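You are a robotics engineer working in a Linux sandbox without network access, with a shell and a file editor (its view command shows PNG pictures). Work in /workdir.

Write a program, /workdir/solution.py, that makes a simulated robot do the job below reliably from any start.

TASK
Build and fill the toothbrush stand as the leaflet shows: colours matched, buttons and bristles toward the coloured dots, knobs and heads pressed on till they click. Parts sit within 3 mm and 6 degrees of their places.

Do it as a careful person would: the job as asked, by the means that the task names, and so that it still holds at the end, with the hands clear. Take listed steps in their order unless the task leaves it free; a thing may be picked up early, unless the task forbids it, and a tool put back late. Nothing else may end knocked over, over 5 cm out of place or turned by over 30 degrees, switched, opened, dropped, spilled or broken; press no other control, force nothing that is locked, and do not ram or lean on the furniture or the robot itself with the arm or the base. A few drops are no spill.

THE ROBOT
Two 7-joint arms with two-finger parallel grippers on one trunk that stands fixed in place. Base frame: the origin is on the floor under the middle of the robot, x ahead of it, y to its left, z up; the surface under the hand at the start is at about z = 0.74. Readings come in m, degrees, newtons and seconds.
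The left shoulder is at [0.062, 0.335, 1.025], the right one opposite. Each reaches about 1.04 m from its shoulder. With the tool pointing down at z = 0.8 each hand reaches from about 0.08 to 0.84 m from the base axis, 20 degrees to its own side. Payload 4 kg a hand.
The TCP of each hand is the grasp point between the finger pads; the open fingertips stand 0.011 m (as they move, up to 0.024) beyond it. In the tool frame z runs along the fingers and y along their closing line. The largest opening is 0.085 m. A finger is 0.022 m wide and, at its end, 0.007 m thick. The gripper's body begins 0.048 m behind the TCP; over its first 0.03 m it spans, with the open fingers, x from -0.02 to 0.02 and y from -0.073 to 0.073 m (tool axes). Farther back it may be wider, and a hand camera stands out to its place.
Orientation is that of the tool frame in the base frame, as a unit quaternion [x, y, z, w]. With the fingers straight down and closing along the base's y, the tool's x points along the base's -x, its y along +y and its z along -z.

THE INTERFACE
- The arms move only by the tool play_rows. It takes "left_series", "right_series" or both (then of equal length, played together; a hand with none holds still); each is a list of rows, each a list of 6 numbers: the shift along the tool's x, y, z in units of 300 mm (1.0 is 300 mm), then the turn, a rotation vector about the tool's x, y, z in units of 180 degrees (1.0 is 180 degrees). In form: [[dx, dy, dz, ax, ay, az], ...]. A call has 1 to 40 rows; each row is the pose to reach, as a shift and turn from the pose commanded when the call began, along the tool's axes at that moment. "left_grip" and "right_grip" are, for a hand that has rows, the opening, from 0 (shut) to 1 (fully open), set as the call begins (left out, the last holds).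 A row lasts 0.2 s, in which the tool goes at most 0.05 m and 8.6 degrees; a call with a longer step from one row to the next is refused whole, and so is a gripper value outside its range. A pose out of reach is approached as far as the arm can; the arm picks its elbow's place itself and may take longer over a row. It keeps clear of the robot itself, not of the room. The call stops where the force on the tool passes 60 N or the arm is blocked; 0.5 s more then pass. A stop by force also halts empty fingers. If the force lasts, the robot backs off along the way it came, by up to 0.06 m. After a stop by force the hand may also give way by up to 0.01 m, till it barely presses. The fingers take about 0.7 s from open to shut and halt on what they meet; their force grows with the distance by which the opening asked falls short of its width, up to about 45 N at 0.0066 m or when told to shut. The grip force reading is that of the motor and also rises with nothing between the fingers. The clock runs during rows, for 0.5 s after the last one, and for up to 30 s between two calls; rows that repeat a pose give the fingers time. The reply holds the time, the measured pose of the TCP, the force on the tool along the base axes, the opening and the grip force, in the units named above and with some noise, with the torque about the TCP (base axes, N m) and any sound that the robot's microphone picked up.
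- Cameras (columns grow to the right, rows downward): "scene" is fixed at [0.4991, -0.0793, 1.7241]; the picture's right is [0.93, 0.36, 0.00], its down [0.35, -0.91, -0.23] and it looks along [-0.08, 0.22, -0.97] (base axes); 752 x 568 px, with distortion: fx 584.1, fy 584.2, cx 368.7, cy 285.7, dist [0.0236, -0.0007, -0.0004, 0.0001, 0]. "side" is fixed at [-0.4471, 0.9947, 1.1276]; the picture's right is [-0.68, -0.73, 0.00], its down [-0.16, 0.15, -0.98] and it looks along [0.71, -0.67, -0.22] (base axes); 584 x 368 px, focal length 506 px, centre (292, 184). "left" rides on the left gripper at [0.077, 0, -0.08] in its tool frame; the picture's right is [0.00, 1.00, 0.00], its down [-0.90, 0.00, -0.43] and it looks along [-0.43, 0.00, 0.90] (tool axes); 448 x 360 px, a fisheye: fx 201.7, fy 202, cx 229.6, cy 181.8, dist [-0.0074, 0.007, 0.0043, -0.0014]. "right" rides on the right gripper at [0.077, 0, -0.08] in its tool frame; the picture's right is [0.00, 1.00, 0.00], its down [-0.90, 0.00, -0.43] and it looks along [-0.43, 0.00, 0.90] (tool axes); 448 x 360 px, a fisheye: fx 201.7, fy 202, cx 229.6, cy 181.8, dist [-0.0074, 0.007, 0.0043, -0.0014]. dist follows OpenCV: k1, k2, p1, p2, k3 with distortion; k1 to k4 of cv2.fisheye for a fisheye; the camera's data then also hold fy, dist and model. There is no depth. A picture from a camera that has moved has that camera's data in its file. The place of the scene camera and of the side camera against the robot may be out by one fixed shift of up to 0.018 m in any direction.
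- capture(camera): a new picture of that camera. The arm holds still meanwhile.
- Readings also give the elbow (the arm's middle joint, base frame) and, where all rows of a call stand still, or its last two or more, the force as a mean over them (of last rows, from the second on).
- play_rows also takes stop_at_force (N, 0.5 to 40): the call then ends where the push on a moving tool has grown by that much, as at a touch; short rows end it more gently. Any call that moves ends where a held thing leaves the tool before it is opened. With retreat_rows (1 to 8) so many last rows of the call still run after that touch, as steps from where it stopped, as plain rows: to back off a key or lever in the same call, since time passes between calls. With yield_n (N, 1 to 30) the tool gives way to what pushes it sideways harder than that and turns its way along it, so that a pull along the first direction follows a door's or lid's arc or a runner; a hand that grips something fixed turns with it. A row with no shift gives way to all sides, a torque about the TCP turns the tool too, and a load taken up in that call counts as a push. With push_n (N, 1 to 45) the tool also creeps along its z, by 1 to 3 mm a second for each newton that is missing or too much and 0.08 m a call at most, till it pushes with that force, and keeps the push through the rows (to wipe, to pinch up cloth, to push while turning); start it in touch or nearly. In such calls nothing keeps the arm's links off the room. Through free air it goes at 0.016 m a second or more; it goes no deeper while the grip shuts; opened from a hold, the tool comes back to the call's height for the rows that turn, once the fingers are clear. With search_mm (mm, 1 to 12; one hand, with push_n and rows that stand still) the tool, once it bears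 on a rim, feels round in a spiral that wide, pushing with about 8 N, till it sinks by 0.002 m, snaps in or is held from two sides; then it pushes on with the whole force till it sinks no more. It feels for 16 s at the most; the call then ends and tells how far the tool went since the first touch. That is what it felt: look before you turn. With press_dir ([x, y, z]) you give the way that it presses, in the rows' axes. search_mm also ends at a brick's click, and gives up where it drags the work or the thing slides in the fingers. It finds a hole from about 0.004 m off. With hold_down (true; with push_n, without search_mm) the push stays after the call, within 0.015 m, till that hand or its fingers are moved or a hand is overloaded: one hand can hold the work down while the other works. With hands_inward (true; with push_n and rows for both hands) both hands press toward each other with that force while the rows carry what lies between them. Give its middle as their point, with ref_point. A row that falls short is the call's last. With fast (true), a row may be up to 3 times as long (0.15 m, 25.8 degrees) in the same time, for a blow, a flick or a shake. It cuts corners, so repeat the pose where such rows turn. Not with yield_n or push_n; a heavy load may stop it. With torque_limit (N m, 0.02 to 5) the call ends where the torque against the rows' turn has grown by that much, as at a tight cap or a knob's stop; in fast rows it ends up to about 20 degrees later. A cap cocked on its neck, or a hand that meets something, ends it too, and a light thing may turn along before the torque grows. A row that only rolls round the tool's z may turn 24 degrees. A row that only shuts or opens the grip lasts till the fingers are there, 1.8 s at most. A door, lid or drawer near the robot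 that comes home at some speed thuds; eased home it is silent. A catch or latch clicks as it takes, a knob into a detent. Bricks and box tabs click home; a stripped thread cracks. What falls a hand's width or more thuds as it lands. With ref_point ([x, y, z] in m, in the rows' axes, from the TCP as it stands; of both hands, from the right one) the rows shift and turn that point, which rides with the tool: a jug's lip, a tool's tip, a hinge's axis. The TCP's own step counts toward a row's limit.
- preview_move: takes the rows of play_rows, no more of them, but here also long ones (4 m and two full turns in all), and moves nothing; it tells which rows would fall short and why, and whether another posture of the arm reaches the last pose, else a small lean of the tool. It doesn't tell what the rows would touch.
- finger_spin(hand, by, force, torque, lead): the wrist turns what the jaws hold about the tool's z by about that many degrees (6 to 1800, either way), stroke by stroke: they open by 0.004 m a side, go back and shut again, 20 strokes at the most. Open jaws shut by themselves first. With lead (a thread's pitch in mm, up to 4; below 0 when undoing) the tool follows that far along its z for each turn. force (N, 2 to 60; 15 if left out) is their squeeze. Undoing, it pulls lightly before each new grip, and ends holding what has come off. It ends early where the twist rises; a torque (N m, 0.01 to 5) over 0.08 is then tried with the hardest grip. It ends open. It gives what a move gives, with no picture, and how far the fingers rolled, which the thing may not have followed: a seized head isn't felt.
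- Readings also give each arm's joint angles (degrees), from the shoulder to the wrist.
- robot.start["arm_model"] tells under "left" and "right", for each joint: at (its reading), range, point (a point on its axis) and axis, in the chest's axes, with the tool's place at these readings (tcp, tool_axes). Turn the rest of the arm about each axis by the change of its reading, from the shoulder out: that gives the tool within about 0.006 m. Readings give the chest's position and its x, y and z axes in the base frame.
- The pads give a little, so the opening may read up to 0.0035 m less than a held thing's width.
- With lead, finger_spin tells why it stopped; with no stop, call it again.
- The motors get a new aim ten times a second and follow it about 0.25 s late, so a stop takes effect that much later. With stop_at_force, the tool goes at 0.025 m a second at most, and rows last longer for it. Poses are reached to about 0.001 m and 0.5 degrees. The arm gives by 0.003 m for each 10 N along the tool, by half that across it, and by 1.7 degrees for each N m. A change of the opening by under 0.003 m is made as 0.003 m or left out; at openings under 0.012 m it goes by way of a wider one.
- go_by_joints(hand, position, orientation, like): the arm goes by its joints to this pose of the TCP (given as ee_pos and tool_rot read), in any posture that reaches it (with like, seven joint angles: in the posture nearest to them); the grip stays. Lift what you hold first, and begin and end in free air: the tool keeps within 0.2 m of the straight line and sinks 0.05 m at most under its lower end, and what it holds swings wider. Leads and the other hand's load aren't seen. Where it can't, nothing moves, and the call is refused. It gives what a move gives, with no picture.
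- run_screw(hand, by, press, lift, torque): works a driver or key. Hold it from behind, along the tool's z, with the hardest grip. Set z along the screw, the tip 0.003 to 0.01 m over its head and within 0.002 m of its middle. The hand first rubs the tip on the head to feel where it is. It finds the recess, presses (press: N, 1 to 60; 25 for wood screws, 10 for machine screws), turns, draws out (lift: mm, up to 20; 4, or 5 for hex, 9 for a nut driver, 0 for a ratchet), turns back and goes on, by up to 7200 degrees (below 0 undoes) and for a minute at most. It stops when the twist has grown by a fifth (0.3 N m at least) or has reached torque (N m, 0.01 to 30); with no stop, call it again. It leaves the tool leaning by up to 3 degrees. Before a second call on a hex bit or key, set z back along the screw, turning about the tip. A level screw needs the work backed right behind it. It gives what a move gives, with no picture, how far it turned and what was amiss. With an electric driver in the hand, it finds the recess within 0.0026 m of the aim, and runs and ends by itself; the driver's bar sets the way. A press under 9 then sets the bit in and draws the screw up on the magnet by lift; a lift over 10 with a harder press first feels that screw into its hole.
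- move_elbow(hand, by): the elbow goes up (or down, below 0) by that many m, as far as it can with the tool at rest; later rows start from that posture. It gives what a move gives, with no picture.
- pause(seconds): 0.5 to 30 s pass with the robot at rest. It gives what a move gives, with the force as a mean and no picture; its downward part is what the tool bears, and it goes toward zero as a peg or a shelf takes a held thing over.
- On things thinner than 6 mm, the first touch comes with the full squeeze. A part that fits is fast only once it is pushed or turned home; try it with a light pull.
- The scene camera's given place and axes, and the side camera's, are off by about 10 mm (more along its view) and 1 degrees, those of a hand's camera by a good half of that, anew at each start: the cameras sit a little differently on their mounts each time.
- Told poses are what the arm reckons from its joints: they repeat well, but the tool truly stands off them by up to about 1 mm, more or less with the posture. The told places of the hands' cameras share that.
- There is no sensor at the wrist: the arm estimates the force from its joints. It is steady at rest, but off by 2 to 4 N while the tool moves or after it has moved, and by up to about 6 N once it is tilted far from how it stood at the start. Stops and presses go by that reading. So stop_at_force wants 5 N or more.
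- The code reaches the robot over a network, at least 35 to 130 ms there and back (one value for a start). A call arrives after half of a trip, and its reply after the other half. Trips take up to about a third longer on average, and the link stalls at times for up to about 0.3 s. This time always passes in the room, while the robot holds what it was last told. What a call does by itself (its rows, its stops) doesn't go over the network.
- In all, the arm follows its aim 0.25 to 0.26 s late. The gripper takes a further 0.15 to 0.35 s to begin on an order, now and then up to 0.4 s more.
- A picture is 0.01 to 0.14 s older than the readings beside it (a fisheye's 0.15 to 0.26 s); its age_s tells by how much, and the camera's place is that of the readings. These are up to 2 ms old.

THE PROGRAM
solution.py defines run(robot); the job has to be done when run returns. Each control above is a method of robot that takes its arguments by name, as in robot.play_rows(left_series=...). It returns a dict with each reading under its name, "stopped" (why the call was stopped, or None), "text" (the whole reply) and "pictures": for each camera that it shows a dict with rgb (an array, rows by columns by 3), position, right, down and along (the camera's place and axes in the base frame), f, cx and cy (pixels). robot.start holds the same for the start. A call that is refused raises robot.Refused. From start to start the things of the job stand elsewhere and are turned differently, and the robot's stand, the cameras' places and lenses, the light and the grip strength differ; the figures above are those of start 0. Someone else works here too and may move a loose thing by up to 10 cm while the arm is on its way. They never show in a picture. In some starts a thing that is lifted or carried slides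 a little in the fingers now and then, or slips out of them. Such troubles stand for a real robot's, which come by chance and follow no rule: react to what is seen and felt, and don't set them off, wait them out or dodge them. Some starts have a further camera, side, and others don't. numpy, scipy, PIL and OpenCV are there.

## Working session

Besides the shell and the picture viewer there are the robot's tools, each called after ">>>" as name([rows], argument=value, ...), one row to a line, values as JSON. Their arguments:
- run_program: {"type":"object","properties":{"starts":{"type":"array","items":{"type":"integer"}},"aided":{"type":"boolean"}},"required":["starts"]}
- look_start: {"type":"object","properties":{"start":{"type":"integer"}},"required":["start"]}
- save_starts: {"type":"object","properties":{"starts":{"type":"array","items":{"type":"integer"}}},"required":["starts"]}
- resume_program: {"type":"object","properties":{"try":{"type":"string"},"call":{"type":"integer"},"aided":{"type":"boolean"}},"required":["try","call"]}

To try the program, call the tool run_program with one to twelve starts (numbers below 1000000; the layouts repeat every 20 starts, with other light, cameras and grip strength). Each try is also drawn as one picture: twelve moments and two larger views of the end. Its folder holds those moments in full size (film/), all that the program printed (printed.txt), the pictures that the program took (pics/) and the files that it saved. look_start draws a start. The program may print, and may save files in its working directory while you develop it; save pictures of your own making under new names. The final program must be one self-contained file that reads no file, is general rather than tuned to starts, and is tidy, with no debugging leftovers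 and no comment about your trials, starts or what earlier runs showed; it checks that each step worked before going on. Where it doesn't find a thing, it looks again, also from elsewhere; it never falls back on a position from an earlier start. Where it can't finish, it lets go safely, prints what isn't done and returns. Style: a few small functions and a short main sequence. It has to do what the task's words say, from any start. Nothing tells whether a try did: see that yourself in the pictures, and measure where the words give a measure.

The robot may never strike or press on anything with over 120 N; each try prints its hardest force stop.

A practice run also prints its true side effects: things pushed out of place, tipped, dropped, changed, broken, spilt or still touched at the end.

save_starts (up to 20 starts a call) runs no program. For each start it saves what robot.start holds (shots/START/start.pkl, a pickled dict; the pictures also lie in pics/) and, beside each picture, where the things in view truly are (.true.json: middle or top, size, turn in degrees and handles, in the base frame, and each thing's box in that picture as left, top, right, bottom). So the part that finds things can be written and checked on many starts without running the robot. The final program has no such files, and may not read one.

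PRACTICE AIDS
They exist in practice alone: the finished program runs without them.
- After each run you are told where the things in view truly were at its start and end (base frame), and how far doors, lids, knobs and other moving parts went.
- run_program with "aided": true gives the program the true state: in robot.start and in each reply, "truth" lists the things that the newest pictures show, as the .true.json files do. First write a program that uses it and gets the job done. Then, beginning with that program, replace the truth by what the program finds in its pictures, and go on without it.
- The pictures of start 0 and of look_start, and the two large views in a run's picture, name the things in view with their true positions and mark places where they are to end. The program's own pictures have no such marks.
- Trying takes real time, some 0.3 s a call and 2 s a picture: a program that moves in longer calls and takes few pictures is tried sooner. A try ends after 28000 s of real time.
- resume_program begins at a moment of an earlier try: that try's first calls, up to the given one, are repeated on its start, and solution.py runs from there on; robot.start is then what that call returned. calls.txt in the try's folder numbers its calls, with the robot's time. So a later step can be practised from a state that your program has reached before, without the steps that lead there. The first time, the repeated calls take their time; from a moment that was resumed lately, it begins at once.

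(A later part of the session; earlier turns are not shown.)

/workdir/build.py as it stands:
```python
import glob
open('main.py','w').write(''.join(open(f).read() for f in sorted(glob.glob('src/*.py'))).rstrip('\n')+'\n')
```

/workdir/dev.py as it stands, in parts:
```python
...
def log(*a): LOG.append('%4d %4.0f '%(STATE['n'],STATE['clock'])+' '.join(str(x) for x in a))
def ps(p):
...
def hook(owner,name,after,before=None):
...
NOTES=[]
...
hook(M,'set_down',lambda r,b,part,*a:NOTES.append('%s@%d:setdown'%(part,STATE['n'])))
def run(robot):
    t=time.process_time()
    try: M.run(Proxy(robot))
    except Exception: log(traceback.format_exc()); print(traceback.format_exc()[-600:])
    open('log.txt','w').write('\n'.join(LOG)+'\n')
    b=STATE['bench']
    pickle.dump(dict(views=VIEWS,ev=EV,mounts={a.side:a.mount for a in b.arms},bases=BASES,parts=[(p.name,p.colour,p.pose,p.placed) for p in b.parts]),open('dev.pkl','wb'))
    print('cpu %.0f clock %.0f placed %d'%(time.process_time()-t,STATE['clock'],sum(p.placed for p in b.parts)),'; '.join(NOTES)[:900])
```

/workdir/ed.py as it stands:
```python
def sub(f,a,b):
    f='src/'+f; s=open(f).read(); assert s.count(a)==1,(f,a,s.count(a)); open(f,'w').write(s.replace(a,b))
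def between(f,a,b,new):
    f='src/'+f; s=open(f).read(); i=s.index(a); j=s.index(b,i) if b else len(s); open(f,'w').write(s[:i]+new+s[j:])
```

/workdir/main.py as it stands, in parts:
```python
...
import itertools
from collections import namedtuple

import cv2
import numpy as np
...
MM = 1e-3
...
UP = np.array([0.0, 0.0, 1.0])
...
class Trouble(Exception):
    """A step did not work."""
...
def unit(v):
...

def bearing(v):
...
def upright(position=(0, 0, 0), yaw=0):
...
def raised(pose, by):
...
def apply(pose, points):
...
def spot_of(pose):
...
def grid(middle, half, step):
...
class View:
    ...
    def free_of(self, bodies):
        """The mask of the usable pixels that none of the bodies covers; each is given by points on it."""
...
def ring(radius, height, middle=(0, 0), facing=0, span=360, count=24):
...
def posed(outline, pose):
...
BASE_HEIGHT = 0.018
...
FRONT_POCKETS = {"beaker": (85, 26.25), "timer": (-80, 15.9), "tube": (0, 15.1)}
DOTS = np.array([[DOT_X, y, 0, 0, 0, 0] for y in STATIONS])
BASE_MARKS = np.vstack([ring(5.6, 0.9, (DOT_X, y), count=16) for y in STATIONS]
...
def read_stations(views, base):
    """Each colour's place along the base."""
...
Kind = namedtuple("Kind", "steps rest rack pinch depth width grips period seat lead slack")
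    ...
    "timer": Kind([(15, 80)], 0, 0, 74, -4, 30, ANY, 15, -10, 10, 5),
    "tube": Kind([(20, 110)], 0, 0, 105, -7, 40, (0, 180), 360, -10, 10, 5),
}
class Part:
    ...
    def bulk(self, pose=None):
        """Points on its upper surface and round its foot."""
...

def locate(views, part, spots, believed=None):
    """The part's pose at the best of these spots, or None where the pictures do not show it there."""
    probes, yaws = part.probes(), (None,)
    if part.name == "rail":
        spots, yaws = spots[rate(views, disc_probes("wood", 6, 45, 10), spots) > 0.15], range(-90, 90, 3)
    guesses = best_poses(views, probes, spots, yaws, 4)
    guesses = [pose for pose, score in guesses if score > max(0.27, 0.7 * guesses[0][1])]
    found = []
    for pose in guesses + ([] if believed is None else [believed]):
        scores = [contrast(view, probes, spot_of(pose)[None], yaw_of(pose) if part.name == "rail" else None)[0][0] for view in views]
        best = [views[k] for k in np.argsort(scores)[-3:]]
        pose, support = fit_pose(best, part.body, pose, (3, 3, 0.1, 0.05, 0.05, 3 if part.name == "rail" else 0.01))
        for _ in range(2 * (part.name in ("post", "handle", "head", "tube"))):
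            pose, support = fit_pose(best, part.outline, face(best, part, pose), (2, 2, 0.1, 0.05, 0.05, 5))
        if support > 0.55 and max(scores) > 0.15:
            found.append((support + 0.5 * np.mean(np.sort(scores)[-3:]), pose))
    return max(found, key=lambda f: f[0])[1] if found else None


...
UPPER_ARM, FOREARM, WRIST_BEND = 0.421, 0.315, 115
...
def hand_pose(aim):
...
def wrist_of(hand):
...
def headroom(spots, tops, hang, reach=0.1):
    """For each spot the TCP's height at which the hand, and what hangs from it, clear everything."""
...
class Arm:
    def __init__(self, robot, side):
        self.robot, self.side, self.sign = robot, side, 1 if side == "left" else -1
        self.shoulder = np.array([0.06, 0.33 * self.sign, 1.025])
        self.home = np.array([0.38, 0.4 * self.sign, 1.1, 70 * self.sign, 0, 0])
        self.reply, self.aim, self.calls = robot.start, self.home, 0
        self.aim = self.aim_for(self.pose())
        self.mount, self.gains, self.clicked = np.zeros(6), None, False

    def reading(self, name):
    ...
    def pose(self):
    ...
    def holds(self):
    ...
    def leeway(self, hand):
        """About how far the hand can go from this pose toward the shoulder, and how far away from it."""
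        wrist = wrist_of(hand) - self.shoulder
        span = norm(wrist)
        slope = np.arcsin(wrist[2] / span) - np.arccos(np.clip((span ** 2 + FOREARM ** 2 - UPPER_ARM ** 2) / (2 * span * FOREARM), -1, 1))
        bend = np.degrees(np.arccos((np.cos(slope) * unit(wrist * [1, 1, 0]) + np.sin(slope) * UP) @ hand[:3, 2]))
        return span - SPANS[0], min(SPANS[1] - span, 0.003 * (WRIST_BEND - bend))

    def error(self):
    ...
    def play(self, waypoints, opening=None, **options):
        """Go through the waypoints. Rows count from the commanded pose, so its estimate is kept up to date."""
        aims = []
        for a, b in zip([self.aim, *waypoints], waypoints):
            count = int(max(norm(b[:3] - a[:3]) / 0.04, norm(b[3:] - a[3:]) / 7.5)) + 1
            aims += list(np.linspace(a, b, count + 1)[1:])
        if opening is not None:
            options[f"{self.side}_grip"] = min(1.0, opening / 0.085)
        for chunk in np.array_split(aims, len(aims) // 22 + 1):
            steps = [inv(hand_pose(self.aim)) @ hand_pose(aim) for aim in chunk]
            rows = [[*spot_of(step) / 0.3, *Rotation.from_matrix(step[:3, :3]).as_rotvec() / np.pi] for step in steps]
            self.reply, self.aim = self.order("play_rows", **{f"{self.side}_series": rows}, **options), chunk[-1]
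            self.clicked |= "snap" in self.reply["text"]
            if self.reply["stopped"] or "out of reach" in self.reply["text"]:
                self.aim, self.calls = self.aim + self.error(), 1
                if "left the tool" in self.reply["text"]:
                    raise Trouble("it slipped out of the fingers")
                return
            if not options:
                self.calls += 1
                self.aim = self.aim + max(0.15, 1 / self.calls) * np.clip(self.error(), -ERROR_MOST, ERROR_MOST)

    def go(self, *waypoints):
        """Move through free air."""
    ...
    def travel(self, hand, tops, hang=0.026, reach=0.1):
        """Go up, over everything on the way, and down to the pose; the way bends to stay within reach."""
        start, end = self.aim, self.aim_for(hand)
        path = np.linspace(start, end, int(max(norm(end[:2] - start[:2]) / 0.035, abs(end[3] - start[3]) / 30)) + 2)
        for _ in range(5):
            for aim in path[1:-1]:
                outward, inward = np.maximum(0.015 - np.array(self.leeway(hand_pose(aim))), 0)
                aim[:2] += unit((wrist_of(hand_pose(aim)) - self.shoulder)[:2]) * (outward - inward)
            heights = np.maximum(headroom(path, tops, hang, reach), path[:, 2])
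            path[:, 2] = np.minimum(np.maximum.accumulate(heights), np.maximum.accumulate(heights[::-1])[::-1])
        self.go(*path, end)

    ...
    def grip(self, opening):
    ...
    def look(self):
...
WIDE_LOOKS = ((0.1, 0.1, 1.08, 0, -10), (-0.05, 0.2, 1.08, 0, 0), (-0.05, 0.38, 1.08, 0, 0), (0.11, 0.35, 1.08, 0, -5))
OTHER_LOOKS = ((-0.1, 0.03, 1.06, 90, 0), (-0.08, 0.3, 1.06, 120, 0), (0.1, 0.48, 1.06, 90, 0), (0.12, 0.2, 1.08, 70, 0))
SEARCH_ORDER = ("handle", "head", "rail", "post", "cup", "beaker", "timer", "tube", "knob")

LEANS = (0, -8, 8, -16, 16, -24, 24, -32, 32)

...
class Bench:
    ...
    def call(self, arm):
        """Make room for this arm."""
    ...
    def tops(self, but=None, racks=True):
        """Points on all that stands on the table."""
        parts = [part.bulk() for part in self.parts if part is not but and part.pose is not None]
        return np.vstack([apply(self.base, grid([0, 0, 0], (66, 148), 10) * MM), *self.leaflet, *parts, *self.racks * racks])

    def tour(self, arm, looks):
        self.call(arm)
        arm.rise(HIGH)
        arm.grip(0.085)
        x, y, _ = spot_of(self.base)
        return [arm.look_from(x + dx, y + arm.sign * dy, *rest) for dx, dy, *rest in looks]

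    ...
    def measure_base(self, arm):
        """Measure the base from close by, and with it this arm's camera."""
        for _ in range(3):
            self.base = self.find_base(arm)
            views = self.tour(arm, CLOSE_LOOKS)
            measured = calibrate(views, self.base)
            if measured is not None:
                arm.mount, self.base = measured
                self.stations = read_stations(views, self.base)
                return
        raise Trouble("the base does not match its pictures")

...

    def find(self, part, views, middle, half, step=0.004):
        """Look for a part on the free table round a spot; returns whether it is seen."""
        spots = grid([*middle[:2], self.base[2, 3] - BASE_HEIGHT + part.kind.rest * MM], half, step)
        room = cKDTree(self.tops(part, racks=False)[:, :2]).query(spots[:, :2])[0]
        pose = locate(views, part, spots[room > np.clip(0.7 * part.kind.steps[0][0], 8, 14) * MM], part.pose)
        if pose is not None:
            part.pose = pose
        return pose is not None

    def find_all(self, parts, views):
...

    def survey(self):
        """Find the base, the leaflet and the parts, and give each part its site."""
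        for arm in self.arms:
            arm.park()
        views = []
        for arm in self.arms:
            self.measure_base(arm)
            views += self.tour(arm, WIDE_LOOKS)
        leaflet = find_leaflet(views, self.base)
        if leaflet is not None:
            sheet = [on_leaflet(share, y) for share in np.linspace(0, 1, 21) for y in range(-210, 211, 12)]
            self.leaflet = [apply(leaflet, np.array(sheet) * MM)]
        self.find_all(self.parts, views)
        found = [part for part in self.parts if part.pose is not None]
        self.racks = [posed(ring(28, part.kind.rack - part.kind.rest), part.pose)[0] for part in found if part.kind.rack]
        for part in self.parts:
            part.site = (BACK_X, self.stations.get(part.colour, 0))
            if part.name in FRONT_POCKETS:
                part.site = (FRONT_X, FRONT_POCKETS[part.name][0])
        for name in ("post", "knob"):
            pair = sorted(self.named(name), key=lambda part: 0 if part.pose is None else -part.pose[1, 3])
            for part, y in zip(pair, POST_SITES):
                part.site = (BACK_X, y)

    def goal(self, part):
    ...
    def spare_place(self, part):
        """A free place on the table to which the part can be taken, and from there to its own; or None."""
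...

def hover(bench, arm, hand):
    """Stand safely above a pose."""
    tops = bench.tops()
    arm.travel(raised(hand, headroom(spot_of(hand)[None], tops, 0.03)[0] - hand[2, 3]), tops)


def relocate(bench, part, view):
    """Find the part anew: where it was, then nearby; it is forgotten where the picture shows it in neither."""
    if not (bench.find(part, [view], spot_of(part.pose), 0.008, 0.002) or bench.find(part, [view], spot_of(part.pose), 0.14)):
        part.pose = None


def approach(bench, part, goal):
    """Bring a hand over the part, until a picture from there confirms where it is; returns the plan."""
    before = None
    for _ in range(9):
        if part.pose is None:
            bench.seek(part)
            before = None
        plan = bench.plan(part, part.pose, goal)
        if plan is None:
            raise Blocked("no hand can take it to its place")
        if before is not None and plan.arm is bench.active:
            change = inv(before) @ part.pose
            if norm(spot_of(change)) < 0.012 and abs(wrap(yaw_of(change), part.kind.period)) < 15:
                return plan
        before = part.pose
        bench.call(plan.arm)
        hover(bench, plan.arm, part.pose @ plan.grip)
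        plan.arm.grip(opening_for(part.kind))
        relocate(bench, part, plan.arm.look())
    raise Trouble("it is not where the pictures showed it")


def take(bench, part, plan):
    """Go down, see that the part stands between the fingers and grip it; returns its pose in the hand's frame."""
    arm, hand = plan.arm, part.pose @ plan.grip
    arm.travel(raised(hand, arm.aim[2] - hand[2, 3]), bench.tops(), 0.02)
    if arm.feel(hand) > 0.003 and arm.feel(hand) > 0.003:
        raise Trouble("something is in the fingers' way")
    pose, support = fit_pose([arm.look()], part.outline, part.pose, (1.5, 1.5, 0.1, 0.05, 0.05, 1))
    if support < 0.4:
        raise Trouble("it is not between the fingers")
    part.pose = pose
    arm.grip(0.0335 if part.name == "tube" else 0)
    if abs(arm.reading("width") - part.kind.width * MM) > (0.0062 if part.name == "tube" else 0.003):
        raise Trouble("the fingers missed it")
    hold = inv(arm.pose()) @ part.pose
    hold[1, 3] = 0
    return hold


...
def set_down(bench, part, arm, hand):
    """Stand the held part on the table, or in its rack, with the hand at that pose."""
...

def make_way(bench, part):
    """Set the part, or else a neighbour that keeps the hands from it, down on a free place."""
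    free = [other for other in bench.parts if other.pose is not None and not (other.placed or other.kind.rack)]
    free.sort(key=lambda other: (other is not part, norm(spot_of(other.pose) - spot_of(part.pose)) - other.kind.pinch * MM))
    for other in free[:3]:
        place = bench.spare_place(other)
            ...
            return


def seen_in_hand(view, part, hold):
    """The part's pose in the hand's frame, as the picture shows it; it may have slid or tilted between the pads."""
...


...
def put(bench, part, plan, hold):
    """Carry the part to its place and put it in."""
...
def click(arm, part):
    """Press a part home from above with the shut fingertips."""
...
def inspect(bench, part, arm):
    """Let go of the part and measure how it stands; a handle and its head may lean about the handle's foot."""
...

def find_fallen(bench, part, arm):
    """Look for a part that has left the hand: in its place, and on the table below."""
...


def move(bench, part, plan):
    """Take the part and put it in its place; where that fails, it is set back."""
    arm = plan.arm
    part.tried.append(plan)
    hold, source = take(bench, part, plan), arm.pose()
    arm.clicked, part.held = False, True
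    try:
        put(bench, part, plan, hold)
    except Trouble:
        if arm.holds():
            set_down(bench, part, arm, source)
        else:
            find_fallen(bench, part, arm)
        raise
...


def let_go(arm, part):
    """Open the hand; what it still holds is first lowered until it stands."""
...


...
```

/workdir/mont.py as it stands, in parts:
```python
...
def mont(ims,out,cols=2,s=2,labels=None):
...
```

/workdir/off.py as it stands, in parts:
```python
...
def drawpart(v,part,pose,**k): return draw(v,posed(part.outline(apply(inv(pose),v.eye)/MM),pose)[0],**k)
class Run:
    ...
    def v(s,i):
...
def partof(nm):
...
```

>>> run_program(starts=[22], aided=true)

```text
start 22: the program ran to its end; ended at 151 s after 119 calls; force stops 0; side effects: none; picture: runs/024_start22/film.png
truly, at the start (base frame, m): square post middle [0.405, -0.159, 0.796], turned -90.0 degrees; square post middle [0.405, -0.221, 0.796], turned -90.0 degrees; brush rail middle [0.261, 0.049, 0.745], turned -79.0 degrees; blue drip cup middle [0.424, 0.482, 0.751], turned -10.0 degrees; blue toothbrush handle middle [0.5, 0.313, 0.824], turned -78.0 degrees; green drip cup middle [0.42, 0.365, 0.751], turned -179.0 degrees; green toothbrush handle middle [0.5, 0.429, 0.824], turned -115.0 degrees; red drip cup middle [0.231, 0.372, 0.751], turned 56.0 degrees; red toothbrush handle middle [0.5, 0.255, 0.824], turned -60.0 degrees; purple drip cup middle [0.401, 0.263, 0.751], turned 34.0 degrees; purple toothbrush handle middle [0.5, 0.371, 0.824], turned -98.0 degrees; rinsing beaker middle [0.58, 0.296, 0.776], turned 55.0 degrees; mint toothpaste middle [0.581, -0.093, 0.795], turned -81.0 degrees; sand timer middle [0.458, -0.263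, 0.78], turned 136.0 degrees; post knob middle [0.276, -0.179, 0.75], turned 24.0 degrees; post knob middle [0.553, -0.003, 0.75], turned 11.0 degrees
truly, at the end (base frame, m): square post middle [0.405, -0.159, 0.796], turned -90.0 degrees; square post middle [0.405, -0.221, 0.796], turned -90.0 degrees; brush rail middle [0.261, 0.049, 0.745], turned -79.0 degrees; blue drip cup middle [0.424, 0.482, 0.751], turned -10.0 degrees; blue toothbrush handle middle [0.5, 0.313, 0.824], turned -78.0 degrees; green drip cup middle [0.42, 0.365, 0.751], turned -179.0 degrees; green toothbrush handle middle [0.5, 0.429, 0.824], turned -115.0 degrees; red drip cup middle [0.231, 0.372, 0.751], turned 56.0 degrees; red toothbrush handle middle [0.5, 0.255, 0.824], turned -60.0 degrees; purple drip cup middle [0.401, 0.263, 0.751], turned 34.0 degrees; purple toothbrush handle middle [0.5, 0.371, 0.824], turned -98.0 degrees; rinsing beaker middle [0.58, 0.296, 0.776], turned 55.0 degrees; mint toothpaste middle [0.583, -0.092, 0.795], turned -81.0 degrees; sand timer middle [0.458, -0.263, 0.78], turned 136.0 degrees; post knob middle [0.276, -0.179, 0.75], turned 24.0 degrees; post knob middle [0.553, -0.003, 0.75], turned 11.0 degrees
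0.0335 None w 35.9 g 10.6 later w 35.9 g 10.7 []
0.03 None w 34.3 g 21.0 later w 34.3 g 21.0 []
0.027 None w 34.3 g 22.6 later w 33.5 g 36.1 []
0.024 None w 33.5 g 32.6 later w 33.5 g 32.3 []
0 None w 33.1 g 39.0 later w 33.1 g 39.0 []
```

```bash
cd /workdir && cp wrap.py solution.py && python - <<'E'
from ed import *
sub('a_head.py',"from collections import namedtuple\n","from collections import namedtuple\nfrom contextlib import contextmanager\n")
sub('d_parts.py','Kind([(20, 110)], 0, 0, 105, -7, 40,','Kind([(20, 110)], 0, 0, 105, -7, 35,')
sub('d_parts.py','''def locate(views, part, spots, believed=None):
    """The part's pose at the best of these spots, or None where the pictures do not show it there."""''','''def locate(views, part, spots, believed=None, rise=0.1):
    """The part's pose at the best of these spots, or None; it may stand about rise mm higher or lower."""''')
sub('d_parts.py',"(3, 3, 0.1, 0.05, 0.05, 3 if","(3, 3, rise, 0.05, 0.05, 3 if")
sub('d_parts.py',"(2, 2, 0.1, 0.05, 0.05, 5))","(2, 2, rise, 0.05, 0.05, 5))")
# arm
sub('e_arm.py','''                if "left the tool" in self.reply["text"]:''','''                if "left the tool" in self.reply["text"] and opening is None:''')
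sub('e_arm.py',"self.mount, self.gains, self.clicked = np.zeros(6), None, False","self.mount, self.gains, self.clicked, self.border = np.zeros(6), None, False, np.inf")
sub('e_arm.py','''        """About how far the hand can go from this pose toward the shoulder, and how far away from it."""''','''        """About how far the hand can go from this pose: toward the shoulder, away from it and to the arm's own side."""''')
sub('e_arm.py',"0.003 * (WRIST_BEND - bend))\n","0.003 * (WRIST_BEND - bend)), self.border - self.sign * wrist_of(hand)[1]\n")
sub('e_arm.py','''                outward, inward = np.maximum(0.015 - np.array(self.leeway(hand_pose(aim))), 0)
                aim[:2] += unit((wrist_of(hand_pose(aim)) - self.shoulder)[:2]) * (outward - inward)
''','''                outward, inward, across = np.maximum(0.015 - np.array(self.leeway(hand_pose(aim))), 0)
                aim[:2] += unit((wrist_of(hand_pose(aim)) - self.shoulder)[:2]) * (outward - inward) - [0, self.sign * across]
''')
# bench
sub('f_bench.py','LEANS = (','WORK_AREA = (0.3, 0.62)  # half its depth and half its width, round the base\nLEANS = (')
sub('f_bench.py','''                self.stations = read_stations(views, self.base)
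''','''                arm.border = arm.sign * self.base[1, 3] + WORK_AREA[1]
                self.stations = read_stations(views, self.base)
''')
between('f_bench.py','    def find(self','    def survey','''    def free_spots(self, part, middle, half):
        """Where the part may stand on the free table, or in its rack, round a spot."""
        spots = grid([*middle[:2], self.base[2, 3] - BASE_HEIGHT + part.kind.rest * MM], half, 0.004)
        room = cKDTree(self.tops(part, racks=False)[:, :2]).query(spots[:, :2])[0]
        return spots[room > np.clip(0.7 * part.kind.steps[0][0], 8, 14) * MM]

    def search(self, part, views, middle, half):
        """Look round a spot for a lost part, which may also stand on a rack, on the rail or on the stand."""
        others = [other for other in self.parts if other is not part and other.pose is not None]
        rails = [other.bulk() for other in others if other.name == "rail"]
        shelves = np.vstack([apply(self.base, BASE_TOP), *self.racks, *rails])
        spots = np.vstack([*(shelves + shift for shift in grid([0, 0, 0], 0.0025, 0.005)), *(spot_of(self.goal(p)) for p in self.parts)])
        spots = np.vstack([self.free_spots(part, middle, half), spots[(abs(spots[:, :2] - middle[:2]) < half).all(1)]])
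        for view in views:
            view.free = view.free_of([other.bulk() for other in others if other.name != "rail"])
        return locate(views, part, spots, rise=4)

    def look_round(self, part, arm, spot):
        """Look for a lost part from three sides of a spot."""
        self.call(arm)
        arm.grip(0.085)
        views = []
        for turn in (70, 180, 290):
            self.hover(arm, hand_pose([*spot[:2], 0, bearing(spot - arm.shoulder) + turn, 0, 0]))
            views.append(arm.look())
        part.pose = self.search(part, views, spot, 0.13)

    def seek(self, part):
        """Look over the whole table for a lost part, and then closely at what may be it."""
        for looks in (WIDE_LOOKS, OTHER_LOOKS):
            for arm in sorted(self.arms, key=lambda arm: arm is not self.active):
                guess = self.search(part, self.tour(arm, looks), spot_of(self.base) + [0.06, 0, 0], WORK_AREA)
                if guess is not None:
                    spot = np.clip(spot_of(guess), [0.3, -1, 0], [0.65, 1, 2])
                    self.look_round(part, min(self.arms, key=lambda arm: norm(spot - arm.shoulder)), spot)
                if part.pose is not None:
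                    return
        raise Trouble("it is not found")

''')
sub('f_bench.py','''        self.find_all(self.parts, views)
''','''        for part in sorted(self.parts, key=lambda part: SEARCH_ORDER.index(part.name)):
            part.pose = locate(views, part, self.free_spots(part, spot_of(self.base) + [0.06, 0, 0], WORK_AREA))
''')
sub('f_bench.py',"self.racks = [posed(ring(28, part.kind.rack - part.kind.rest), part.pose)[0] for part in found if part.kind.rack]","self.racks = [grid(spot_of(part.pose) + (part.kind.rack - part.kind.rest) * MM * UP, 0.024, 0.01) for part in found if part.kind.rack]")
sub('f_bench.py',"apply(self.base, grid([0, 0, 0], (66, 148), 10) * MM)","apply(self.base, BASE_TOP)")
sub('c_base.py',"DOTS = np.array","BASE_TOP = grid([0, 0, 0], (66, 148), 10) * MM\nDOTS = np.array")
sub('f_bench.py','''    def tour(self''','''    def hover(self, arm, hand):
        """Stand safely above a pose."""
        tops = self.tops()
        arm.travel(raised(hand, headroom(spot_of(hand)[None], tops, 0.03)[0] - hand[2, 3]), tops)

    def tour(self''')
# job
between('g_job.py','def hover(','def approach','''def relocate(bench, part, view):
    """Find the part anew: where it was, then nearby; it is forgotten where the picture shows it in neither."""
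    spot = spot_of(part.pose)
    part.pose = locate([view], part, grid(spot, 0.008, 0.002), part.pose)
    if part.pose is None:
        part.pose = locate([view], part, bench.free_spots(part, spot, 0.14))


''')
s=open('src/g_job.py').read().replace("hover(bench, ","bench.hover("); open('src/g_job.py','w').write(s)
sub('g_job.py','''    arm.grip(0.0335 if part.name == "tube" else 0)
    if abs(arm.reading("width") - part.kind.width * MM) > (0.0062 if part.name == "tube" else 0.003):''','''    arm.grip(0.03 if part.name == "tube" else 0)
    if not arm.holds() or abs(arm.reading("width") - part.kind.width * MM) > 0.003:''')
between('g_job.py','def make_way','def seen_in_hand','''@contextmanager
def holding(bench, part, plan):
    """Take the part; where what is then done with it fails, it is set back or, if it has fallen, looked for."""
    arm = plan.arm
    part.tried.append(plan)
    hold, source = take(bench, part, plan), arm.pose()
    arm.clicked, part.held = False, True
    try:
        yield hold
    except Trouble:
        if arm.holds():
            set_down(bench, part, arm, source)
        else:
            part.pose, part.held = None, False
            bench.look_round(part, arm, arm.aim[:3])
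        raise
    finally:
        part.held = False


def make_way(bench, part):
    """Set the part, or else a neighbour that keeps the hands from it, down on a free place."""
    near = [other for other in bench.parts if other.pose is not None and not other.placed
            and norm(spot_of(other.pose) - spot_of(part.pose)) < 0.15 and (other is part or not other.kind.rack)]
    for other in sorted(near, key=lambda other: (other is not part, -other.kind.pinch)):
        place = bench.spare_place(other)
        if place is not None:
            plan = approach(bench, other, place)
            with holding(bench, other, plan) as hold:
                set_down(bench, other, plan.arm, place @ plan.turn @ inv(hold))
            other.pose = place @ plan.turn
            return
    raise Trouble("there is no way to make room for the hands")


''')
between('g_job.py','def find_fallen','def let_go','''def move(bench, part, plan):
    """Take the part and put it in its place."""
    arm = plan.arm
    with holding(bench, part, plan) as hold:
        put(bench, part, plan, hold)
    if part.loose and not arm.clicked:
        click(arm, part)
    part.loose &= not arm.clicked
    part.placed = arm.clicked
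    inspect(bench, part, arm)


''')
sub('g_job.py',"(other is part or not other.kind.rack)]","not other.kind.rack]")
E
python build.py; grep -n "\.find(\|find_all" main.py t20.py syn.py; ./lg 023_start33 474 478 | cut -c1-150
```

```text
 476 702 view 90 right
 476 702 fit follow_base marks.<lambda> [90] sup 0.84 d [-0.2 0. 0. ] [-0. -0. -0.] -> [416. 50.9 758.5] 0.1
 476 702 fit inspect blue head.outline [90] sup 0.88 d [-0.3 0.8 0. ] [ 0.5 -0. 1.4] -> [453.8 129.4 893. ] 1.5
 476 702 ===== purple head [ 504.7 -295. 750.6][-31. 0. 0.]
 476 702 plan purple head None
 476 702 TROUBLE in approach no hand can take it to its place
 476 702 plan tube None
 476 702 plan tube right grip [-271. -0.] turn 0
 476 702 plan tube right grip [-360. -8.] turn 0
 476 702 plan tube right grip [-271. -0.] turn 0
```

```bash
cd /workdir && python - <<'E'
from ed import *
between('f_bench.py','    def look_round','    def seek','''    def look_round(self, part, arm, spot):
        """Look for a lost part from three sides of a spot."""
        self.call(arm)
        away, views = (spot - arm.shoulder) * [1, 1, 0], []
        for turn in (70, 180, 290):
            above = arm.shoulder + unit(away) * np.clip(norm(away), 0.25, 0.55)
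            self.hover(arm, hand_pose([*above, bearing(away) + turn, 0, 0]), part.kind.steps[-1][1] * MM)
            arm.grip(0.085)
            views.append(arm.look())
        part.pose = self.search(part, views, spot, 0.13)

''')
sub('f_bench.py','''                    spot = np.clip(spot_of(guess), [0.3, -1, 0], [0.65, 1, 2])
                    self.look_round(part, min(self.arms, key=lambda arm: norm(spot - arm.shoulder)), spot)
''','''                    self.look_round(part, self.arms[int(guess[1, 3] < 0)], spot_of(guess))
''')
sub('f_bench.py','''    def hover(self, arm, hand):''','''    def hover(self, arm, hand, spare=0):''')
sub('f_bench.py',"tops, 0.03)[0] - hand[2, 3]), tops)","tops, 0.03 + spare)[0] - hand[2, 3]), tops)")
s=open('dev.py').read()
s=s.replace("def run(robot):",'''hook(M.Bench,'search',lambda r,b,part,*a:(log('  search',part,ps(r)),NOTES.append('found%s'%(None if r is None else (r[:3,3]*1e3).round().astype(int)))))
DROPS=[]
def dropping():
    """practice only: let chosen parts fall on the way, to exercise the recovery"""
    carry=M.carry; rng=np.random.default_rng(int(1e4*abs(STATE['seed'])))
    def c(bench,part,arm,hand):
        if part.name in DROPS and len(part.tried)==1 and not getattr(part,'dropped',0) and rng.random()<DROPS[0]:
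            part.dropped=1; go=arm.go
            def cut(*w):
                arm.go=go; k=rng.integers(1,len(w)); go(*w[:k]); arm.grip(arm.reading('width')+.006); arm.grip(0); raise M.Trouble('DROP')
            arm.go=cut
        carry(bench,part,arm,hand)
    M.carry=c
def run(robot):
    STATE['seed']=robot.start['left_ee_pos'][0]
    if DROPS: dropping()''')
open('dev.py','w').write(s)
E
python build.py
```

```text
(no output)
```

>>> run_program(starts=[31,20], aided=true)

```text
start 31: the program ran to its end; ended at 904 s after 561 calls; force stops 0; side effects: none; picture: runs/025_start31/film.png
truly, at the start (base frame, m): square post middle [0.455, -0.209, 0.796], turned -90.0 degrees; square post middle [0.455, -0.271, 0.796], turned -90.0 degrees; brush rail middle [0.344, -0.028, 0.745], turned -93.0 degrees; blue drip cup middle [0.325, 0.228, 0.751], turned 21.0 degrees; blue toothbrush handle middle [0.55, 0.263, 0.824], turned -78.0 degrees; green drip cup middle [0.46, 0.222, 0.751], turned 109.0 degrees; green toothbrush handle middle [0.55, 0.379, 0.824], turned -115.0 degrees; red drip cup middle [0.468, 0.369, 0.751], turned -88.0 degrees; red toothbrush handle middle [0.55, 0.205, 0.824], turned -60.0 degrees; purple drip cup middle [0.363, 0.373, 0.751], turned 89.0 degrees; purple toothbrush handle middle [0.55, 0.321, 0.824], turned -98.0 degrees; rinsing beaker middle [0.656, 0.324, 0.776], turned 149.0 degrees; mint toothpaste middle [0.345, -0.242, 0.795], turned -82.0 degrees; sand timer middle [0.639, -0.449, 0.78], turned 82.0 degrees; post knob middle [0.33, -0.348, 0.75], turned 7.0 degrees; post knob middle [0.62, -0.273, 0.75], turned 50.0 degrees
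truly, at the end (base frame, m): square post middle [0.504, 0.128, 0.8], turned 180.0 degrees; square post middle [0.504, -0.128, 0.8], turned -90.0 degrees; brush rail middle [0.504, 0.0, 0.835], turned -90.0 degrees; blue drip cup middle [0.504, 0.079, 0.759], turned 22.0 degrees; blue toothbrush handle middle [0.504, 0.079, 0.831], turned -90.0 degrees; green drip cup middle [0.504, 0.027, 0.759], turned 135.0 degrees; green toothbrush handle middle [0.504, 0.027, 0.831], turned -90.0 degrees; red drip cup middle [0.504, -0.025, 0.759], turned -89.0 degrees; red toothbrush handle middle [0.504, -0.025, 0.831], turned -90.0 degrees; purple drip cup middle [0.504, -0.077, 0.759], turned 90.0 degrees; purple toothbrush handle middle [0.504, -0.077, 0.831], turned -90.0 degrees; rinsing beaker middle [0.438, 0.085, 0.784], turned 179.0 degrees; mint toothpaste middle [0.437, 0.0, 0.803], turned -90.0 degrees; sand timer middle [0.438, -0.08, 0.788], turned 68.0 degrees; post knob middle [0.504, -0.128, 0.851], turned 7.0 degrees; post knob middle [0.504, 0.128, 0.851], turned 51.0 degrees
cpu 31 clock 904 placed 20

start 20: the program ran to its end; ended at 1109 s after 688 calls; force stops 0; side effects: none; picture: runs/025_start20/film.png
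truly, at the start (base frame, m): square post middle [0.405, -0.059, 0.796], turned -90.0 degrees; square post middle [0.405, -0.121, 0.796], turned -90.0 degrees; brush rail middle [0.301, 0.118, 0.745], turned -85.0 degrees; blue drip cup middle [0.549, 0.169, 0.751], turned 57.0 degrees; blue toothbrush handle middle [0.5, 0.413, 0.824], turned -78.0 degrees; green drip cup middle [0.572, 0.322, 0.751], turned -92.0 degrees; green toothbrush handle middle [0.5, 0.529, 0.824], turned -115.0 degrees; red drip cup middle [0.274, 0.52, 0.751], turned -83.0 degrees; red toothbrush handle middle [0.5, 0.355, 0.824], turned -60.0 degrees; purple drip cup middle [0.354, 0.447, 0.751], turned 120.0 degrees; purple toothbrush handle middle [0.5, 0.471, 0.824], turned -98.0 degrees; rinsing beaker middle [0.289, 0.356, 0.776], turned 15.0 degrees; mint toothpaste middle [0.564, 0.04, 0.795], turned -20.0 degrees; sand timer middle [0.289, -0.158, 0.78], turned 139.0 degrees; post knob middle [0.567, -0.126, 0.75], turned -75.0 degrees; post knob middle [0.293, -0.093, 0.75], turned 110.0 degrees
truly, at the end (base frame, m): square post middle [0.454, 0.278, 0.8], turned 0.0 degrees; square post middle [0.453, 0.022, 0.8], turned 90.0 degrees; brush rail middle [0.453, 0.15, 0.835], turned -90.0 degrees; blue drip cup middle [0.453, 0.228, 0.759], turned 58.0 degrees; blue toothbrush handle middle [0.453, 0.229, 0.831], turned -91.0 degrees; green drip cup middle [0.453, 0.176, 0.759], turned -136.0 degrees; green toothbrush handle middle [0.452, 0.177, 0.831], turned -89.0 degrees; red drip cup middle [0.453, 0.124, 0.759], turned -82.0 degrees; red toothbrush handle middle [0.452, 0.124, 0.831], turned -91.0 degrees; purple drip cup middle [0.453, 0.072, 0.759], turned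 120.0 degrees; purple toothbrush handle middle [0.452, 0.072, 0.831], turned -94.0 degrees; rinsing beaker middle [0.387, 0.235, 0.784], turned -119.0 degrees; mint toothpaste middle [0.387, 0.15, 0.803], turned -91.0 degrees; sand timer middle [0.387, 0.069, 0.788], turned 139.0 degrees; post knob middle [0.453, 0.022, 0.851], turned -75.0 degrees; post knob middle [0.454, 0.278, 0.851], turned 110.0 degrees
green handle: it slipped out of the fingers
purple head: it does not go in
cpu 37 clock 1109 placed 20 post@191:5pecks; green handle@338:it slipped out of the fingers; found[510 535 770]; green handle@364:slid; purple head@516:slid; purple head@521:slid; purple head@528:it does not go in; purple head@531:setdown; timer@606:3pecks; found[563  38 742]; found[564  40 744]
```

```bash
cd /workdir && grep -n "=====" runs/025_start20/log.txt | tail -2; ./lg 025_start20 608 660 all | grep "tube\|search" | grep -v "body" | cut -c1-150 | head -14;  ./lg 025_start20 512 531 | cut -c1-170 | grep -v gap; grep "purple handle" runs/025_start20/log.txt | grep -v "locate" | tail -7| sed 's/  */ /g' | cut -c1-150
```

```text
1000: 588  902 ===== timer [ 288.8 -157.9  740.5][-0. -0.  0.]
1035: 610  935 ===== tube [563.5  39.3 740.7][73.2 -0.  -0. ]
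 610 935 ===== tube [563.5 39.3 740.7][73.2 -0. -0. ]
 610 935 plan tube right grip [-287. -16.] turn 0
 618 952 fit locate tube.outline [111] sup 0.58 d [ 0.1 -0.1 -0. ] [ 0. 0. -0.1] -> [567.8 46.8 740.7] -56.1
 618 952 fit locate tube.outline [111] sup 0.57 d [ 0.1 -0.1 -0. ] [ 0. 0. -0.2] -> [567.8 46.7 740.7] -56.3
 618 952 fit locate tube.outline [111] sup 0.72 d [-0.2 0.9 -0. ] [-0. -0. -5.8] -> [564.7 38.9 740.7] 83.5
 618 952 fit locate tube.outline [111] sup 0.71 d [ 0.1 0.4 -0. ] [-0. -0. -1.2] -> [564.3 39.1 740.7] 78.3
 618 952 plan tube left grip [304. -8.] turn 0
 625 977 fit locate tube.outline [112] sup 0.61 d [ 0.3 -0.1 -0. ] [ 0. 0. -1.9] -> [564.6 34.8 740.7] 82.1
 625 977 fit locate tube.outline [112] sup 0.61 d [ 0.1 -0.2 -0. ] [ 0. 0. -4.7] -> [564.9 34.8 740.7] 81.3
 625 977 fit locate tube.outline [112] sup 0.34 d [-2.2 -3.3 0. ] [0. 0. 2.7] -> [563.3 41. 740.7] 70.7
 625 977 fit locate tube.outline [112] sup 0.66 d [-1.2 -0.3 0. ] [ 0. -0. -0.] -> [563.3 39.7 740.7] 70.7
 625 977 fit locate tube.outline [112] sup 0.44 d [-0.3 0.4 0. ] [ 0. -0. 1.9] -> [574.2 40.7 740.7] -154.1
 625 977 fit locate tube.outline [112] sup 0.45 d [-0. -0.1 0. ] [-0. -0. 0.1] -> [574.2 40.7 740.7] -154.0
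 625 977 fit locate tube.outline [112] sup 0.47 d [-0.9 -0.5 0. ] [-0. -0. 2.9] -> [569.1 49.9 740.7] -145.1
 512 783 view 94 right
 512 783 fit take purple head.outline [94] sup 0.71 d [0.6 0.1 0. ] [0. 0. 0.6] -> [ 505. -197.5 749.5] -31.3
 513 784 r play {'right_grip': 0.0} [ 504.6 -197.2 821.8] F [-2.9 0.4 0.8] w12.8 g49 q3467 [ -9. 100. 44. 124.] 
 516 789 view 95 right
 516 789 fit seen_in_hand purple head.outline [95] sup 0.34 d [-0.1 -0.1 -0. ] [ 0.1 -0. -0. ] -> [451.5 70.4 952.6] -0.3
 516 789 fit seen_in_hand purple head.outline [95] sup 0.41 d [-0.4 -0.4 -0.4] [-0.3 -0.2 0. ] -> [452. 70.6 953. ] -0.3
 516 789 inhand [-6. 0.2 -3.5] [-1.6 -9.9 0. ]
 516 789 fit follow_base marks.<lambda> [95] sup 0.82 d [-0.5 0.8 -0. ] [ 0. -0. 0.] -> [416.4 149.4 757.8] -0.3
 516 789 fit seen_goal purple handle.body [95] sup 0.80 d [-0. 0.1 0. ] [-0.1 0.2 -0. ] -> [451.2 71.1 752.3] -3.1
 518 794 r play {'stop_at_force': 7} [444.6 71.9 957.9] F [-0.3 1.2 1.1] w12.8 g50 q3467 [-22. 57. 87. 128.] 
 521 796 view 96 right
 521 796 fit seen_in_hand purple head.outline [96] sup 0.65 d [ 0.1 0. -0. ] [-0.1 0.2 -0. ] -> [451.2 71.6 952.2] -0.3
 521 796 fit seen_in_hand purple head.outline [96] sup 0.66 d [ 0.2 0.1 -0.6] [-0.1 0.4 -0. ] -> [451. 71.6 952.7] -0.3
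 521 796 inhand [ 1.1 -0.2 7. ] [-0.8 -3.9 0. ]
 521 796 fit follow_base marks.<lambda> [96] sup 0.80 d [-0.1 -0.1 -0. ] [ 0. -0. -0.2] -> [416.3 149.3 757.8] -0.4
 521 796 fit seen_goal purple handle.body [96] sup 0.55 d [-0. 0. 0.] [0.7 0.5 0. ] -> [450.9 70.8 752.3] -3.3
 523 800 r play {'stop_at_force': 7} [448.1 70.1 964.3] F [ 0.3 -0.4 0.9] w12.8 g50 q3467 [-22. 50. 94. 129.] 
 526 803 view 97 right
 526 803 fit seen_in_hand purple head.outline [97] sup 0.67 d [0. 0. 0.] [-0.1 -0. -0. ] -> [450.9 70.5 952.3] -0.4
 526 803 fit seen_in_hand purple head.outline [97] sup 0.69 d [ 0.4 -0.3 -0.3] [-0.3 -0.1 0. ] -> [450.7 70.5 952.7] -0.5
 526 803 inhand [0. 0. 0.] [-0.1 -0. -0. ]
 526 803 fit follow_base marks.<lambda> [97] sup 0.80 d [0.1 0. 0. ] [ 0. -0. -0.] -> [416.4 149.3 757.9] -0.4
 526 803 fit seen_goal purple handle.body [97] sup 0.49 d [ 0. -0.2 0. ] [ 0.3 0.4 -0. ] -> [451. 70.6 752.3] -3.3
 528 807 r play {'stop_at_force': 7} [448.2 70.8 964.2] F [2. 0.7 0.1] w12.8 g50 q3467 [-22. 50. 94. 129.] 
 528 807 TROUBLE in put it does not go in
 530 814 r play {'stop_at_force': 7} [ 505.1 -197.1 834.6] F [-1.2 -0.3 2.9] w12.8 g49 q3467 [-11. 99. 46. 124.] ['stopped in row 12 (right hand): TOUCH']
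 531 815 r play {'right_grip': 0.294} [ 505.1 -197.1 834.5] F [-1. -0.3 2.4] w25.3 g0 q3467 [-11. 99. 46. 124.] 
 403 630 fit seen_in_hand purple handle.outline [79] sup 0.59 d [-0.3 -0.5 0.1] [ 0. -0.1 -2. ] -> [452.1 69.8 882.2] 1.9
 403 630 fit seen_in_hand purple handle.outline [79] sup 0.78 d [-1.7 -0.9 1.1] [ 0.1 -0.3 -3.7] -> [454.3 70.3 881.4] 3.6
 410 645 fit inspect purple handle.outline [80] sup 0.70 d [-0.1 0.1 0. ] [-0.2 -0.1 -2.8] -> [452.2 71.5 752.3] -3.0
 516 789 fit seen_goal purple handle.body [95] sup 0.80 d [-0. 0.1 0. ] [-0.1 0.2 -0. ] -> [451.2 71.1 752.3] -3.1
 521 796 fit seen_goal purple handle.body [96] sup 0.55 d [-0. 0. 0.] [0.7 0.5 0. ] -> [450.9 70.8 752.3] -3.3
 526 803 fit seen_goal purple handle.body [97] sup 0.49 d [ 0. -0.2 0. ] [ 0.3 0.4 -0. ] -> [451. 70.6 752.3] -3.3
 549 841 fit seen_goal purple handle.body [101] sup 0.71 d [-0. 0.1 0. ] [-0.3 0. -0. ] -> [451.6 70.9 752.3] -3.2
```

```bash
cd /workdir && python - <<'E'
from off import *
r=Run('025_start20'); ims=[]
for i in (95,96):
    e=[e for e in r.ev if i in e[1] and e[5]=='inhand'][-1]; ims.append(drawpart(r.v(i),partof(e[0]),e[3],n=360,pad=25))
p=Part('tube')
for i in (111,112):
    t=[t for t in r.v(i).truth if 'paste' in t['name']][0]; print(t)
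    ims.append(drawpart(r.v(i),p,upright([*t['centre'][:2],.7407],t['yaw']+90),n=360))
mont(ims,'v/a.png',cols=4,s=1,labels=['95','96','111','112'])
print([ (t['name'],t['centre'],t['tilt'],t['foot_top_z']) for i in (95,96,97) for t in r.v(i).truth if 'purple' in t['name'] and 'cup' not in t['name']])
E
```

```text
{'name': 'mint toothpaste', 'centre': [0.564, 0.04, 0.795], 'size': [0.04, 0.028, 0.11], 'yaw': -20.0, 'tilt': 0, 'foot_top_z': [0.74, 0.85]}
{'name': 'mint toothpaste', 'centre': [0.564, 0.04, 0.795], 'size': [0.04, 0.028, 0.11], 'yaw': -20.0, 'tilt': 0, 'foot_top_z': [0.74, 0.85]}
[('purple toothbrush handle', [0.452, 0.073, 0.831], 0, [0.752, 0.911]), ('purple toothbrush handle', [0.452, 0.073, 0.831], 0, [0.752, 0.911]), ('purple toothbrush handle', [0.452, 0.073, 0.831], 0, [0.752, 0.911])]
```

View /workdir/v/a.png

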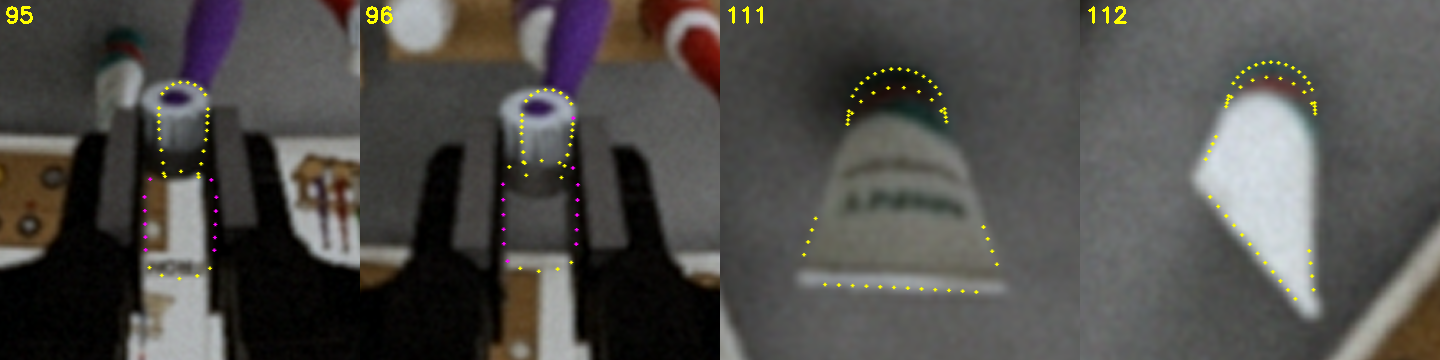

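```bash
cd /workdir && cat > t42.py <<'E'
from off import *
import glob,sys
def slid(pat):
    for f in sorted(glob.glob(f'runs/{pat}/dev.pkl')):
        n=f.split('/')[1]; r=Run(n)
        for e in r.ev:
            if e[5]=='inhand':
                p=partof(e[0]); v=r.v(e[1][0]); piv=v.hand@upright([0,0,p.kind.depth*MM]); d=inv(piv)@e[3]@inv(e[2])@piv; a=Rotation.from_matrix(d[:3,:3]).as_rotvec(degrees=True)
                if norm(d[:3,3])>.003 or norm(a[:2])>3: yield n,v,p,e,d[:3,3]*1e3,a
if __name__=='__main__':
    ims=[];lab=[]
    for n,v,p,e,t,a in slid(sys.argv[1]):
        print(n,v.id,p,t.round(1),a.round(1)); ims.append(drawpart(v,p,e[3],n=250,pad=20)); lab.append(f'{n[9:]}:{v.id}')
    mont(ims,'v/a.png',cols=6,s=1,labels=lab)
E
python t42.py '02[35]_*'
```

```text
023_start20 42 post [-2.8  0.2  4.7] [ 0.   0.7 -0. ]
023_start21 42 post [ 3.4 -0.1  0. ] [ 0.2 -1.  -0. ]
023_start29 58 knob [ 1.1 -0.1 -4.1] [0.  2.2 0. ]
023_start31 26 red cup [-1.5  0.8  3.5] [-0.   2.4 -0. ]
023_start33 85 green head [-1.   0.5 -1.4] [-3.8  1.2  0. ]
023_start37 38 purple cup [-0.2  0.4 -3.6] [0.  0.9 0. ]
023_start37 102 tube [-3.4  0.3  0.2] [-0.2  1.6  0.1]
025_start20 71 green handle [-3.7 -0.3  5.2] [ 0.2 -0.7 -0.1]
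025_start20 95 purple head [-6.   0.2 -3.5] [-1.6 -9.9  0. ]
025_start20 96 purple head [ 1.1 -0.2  7. ] [-0.8 -3.9  0. ]
```

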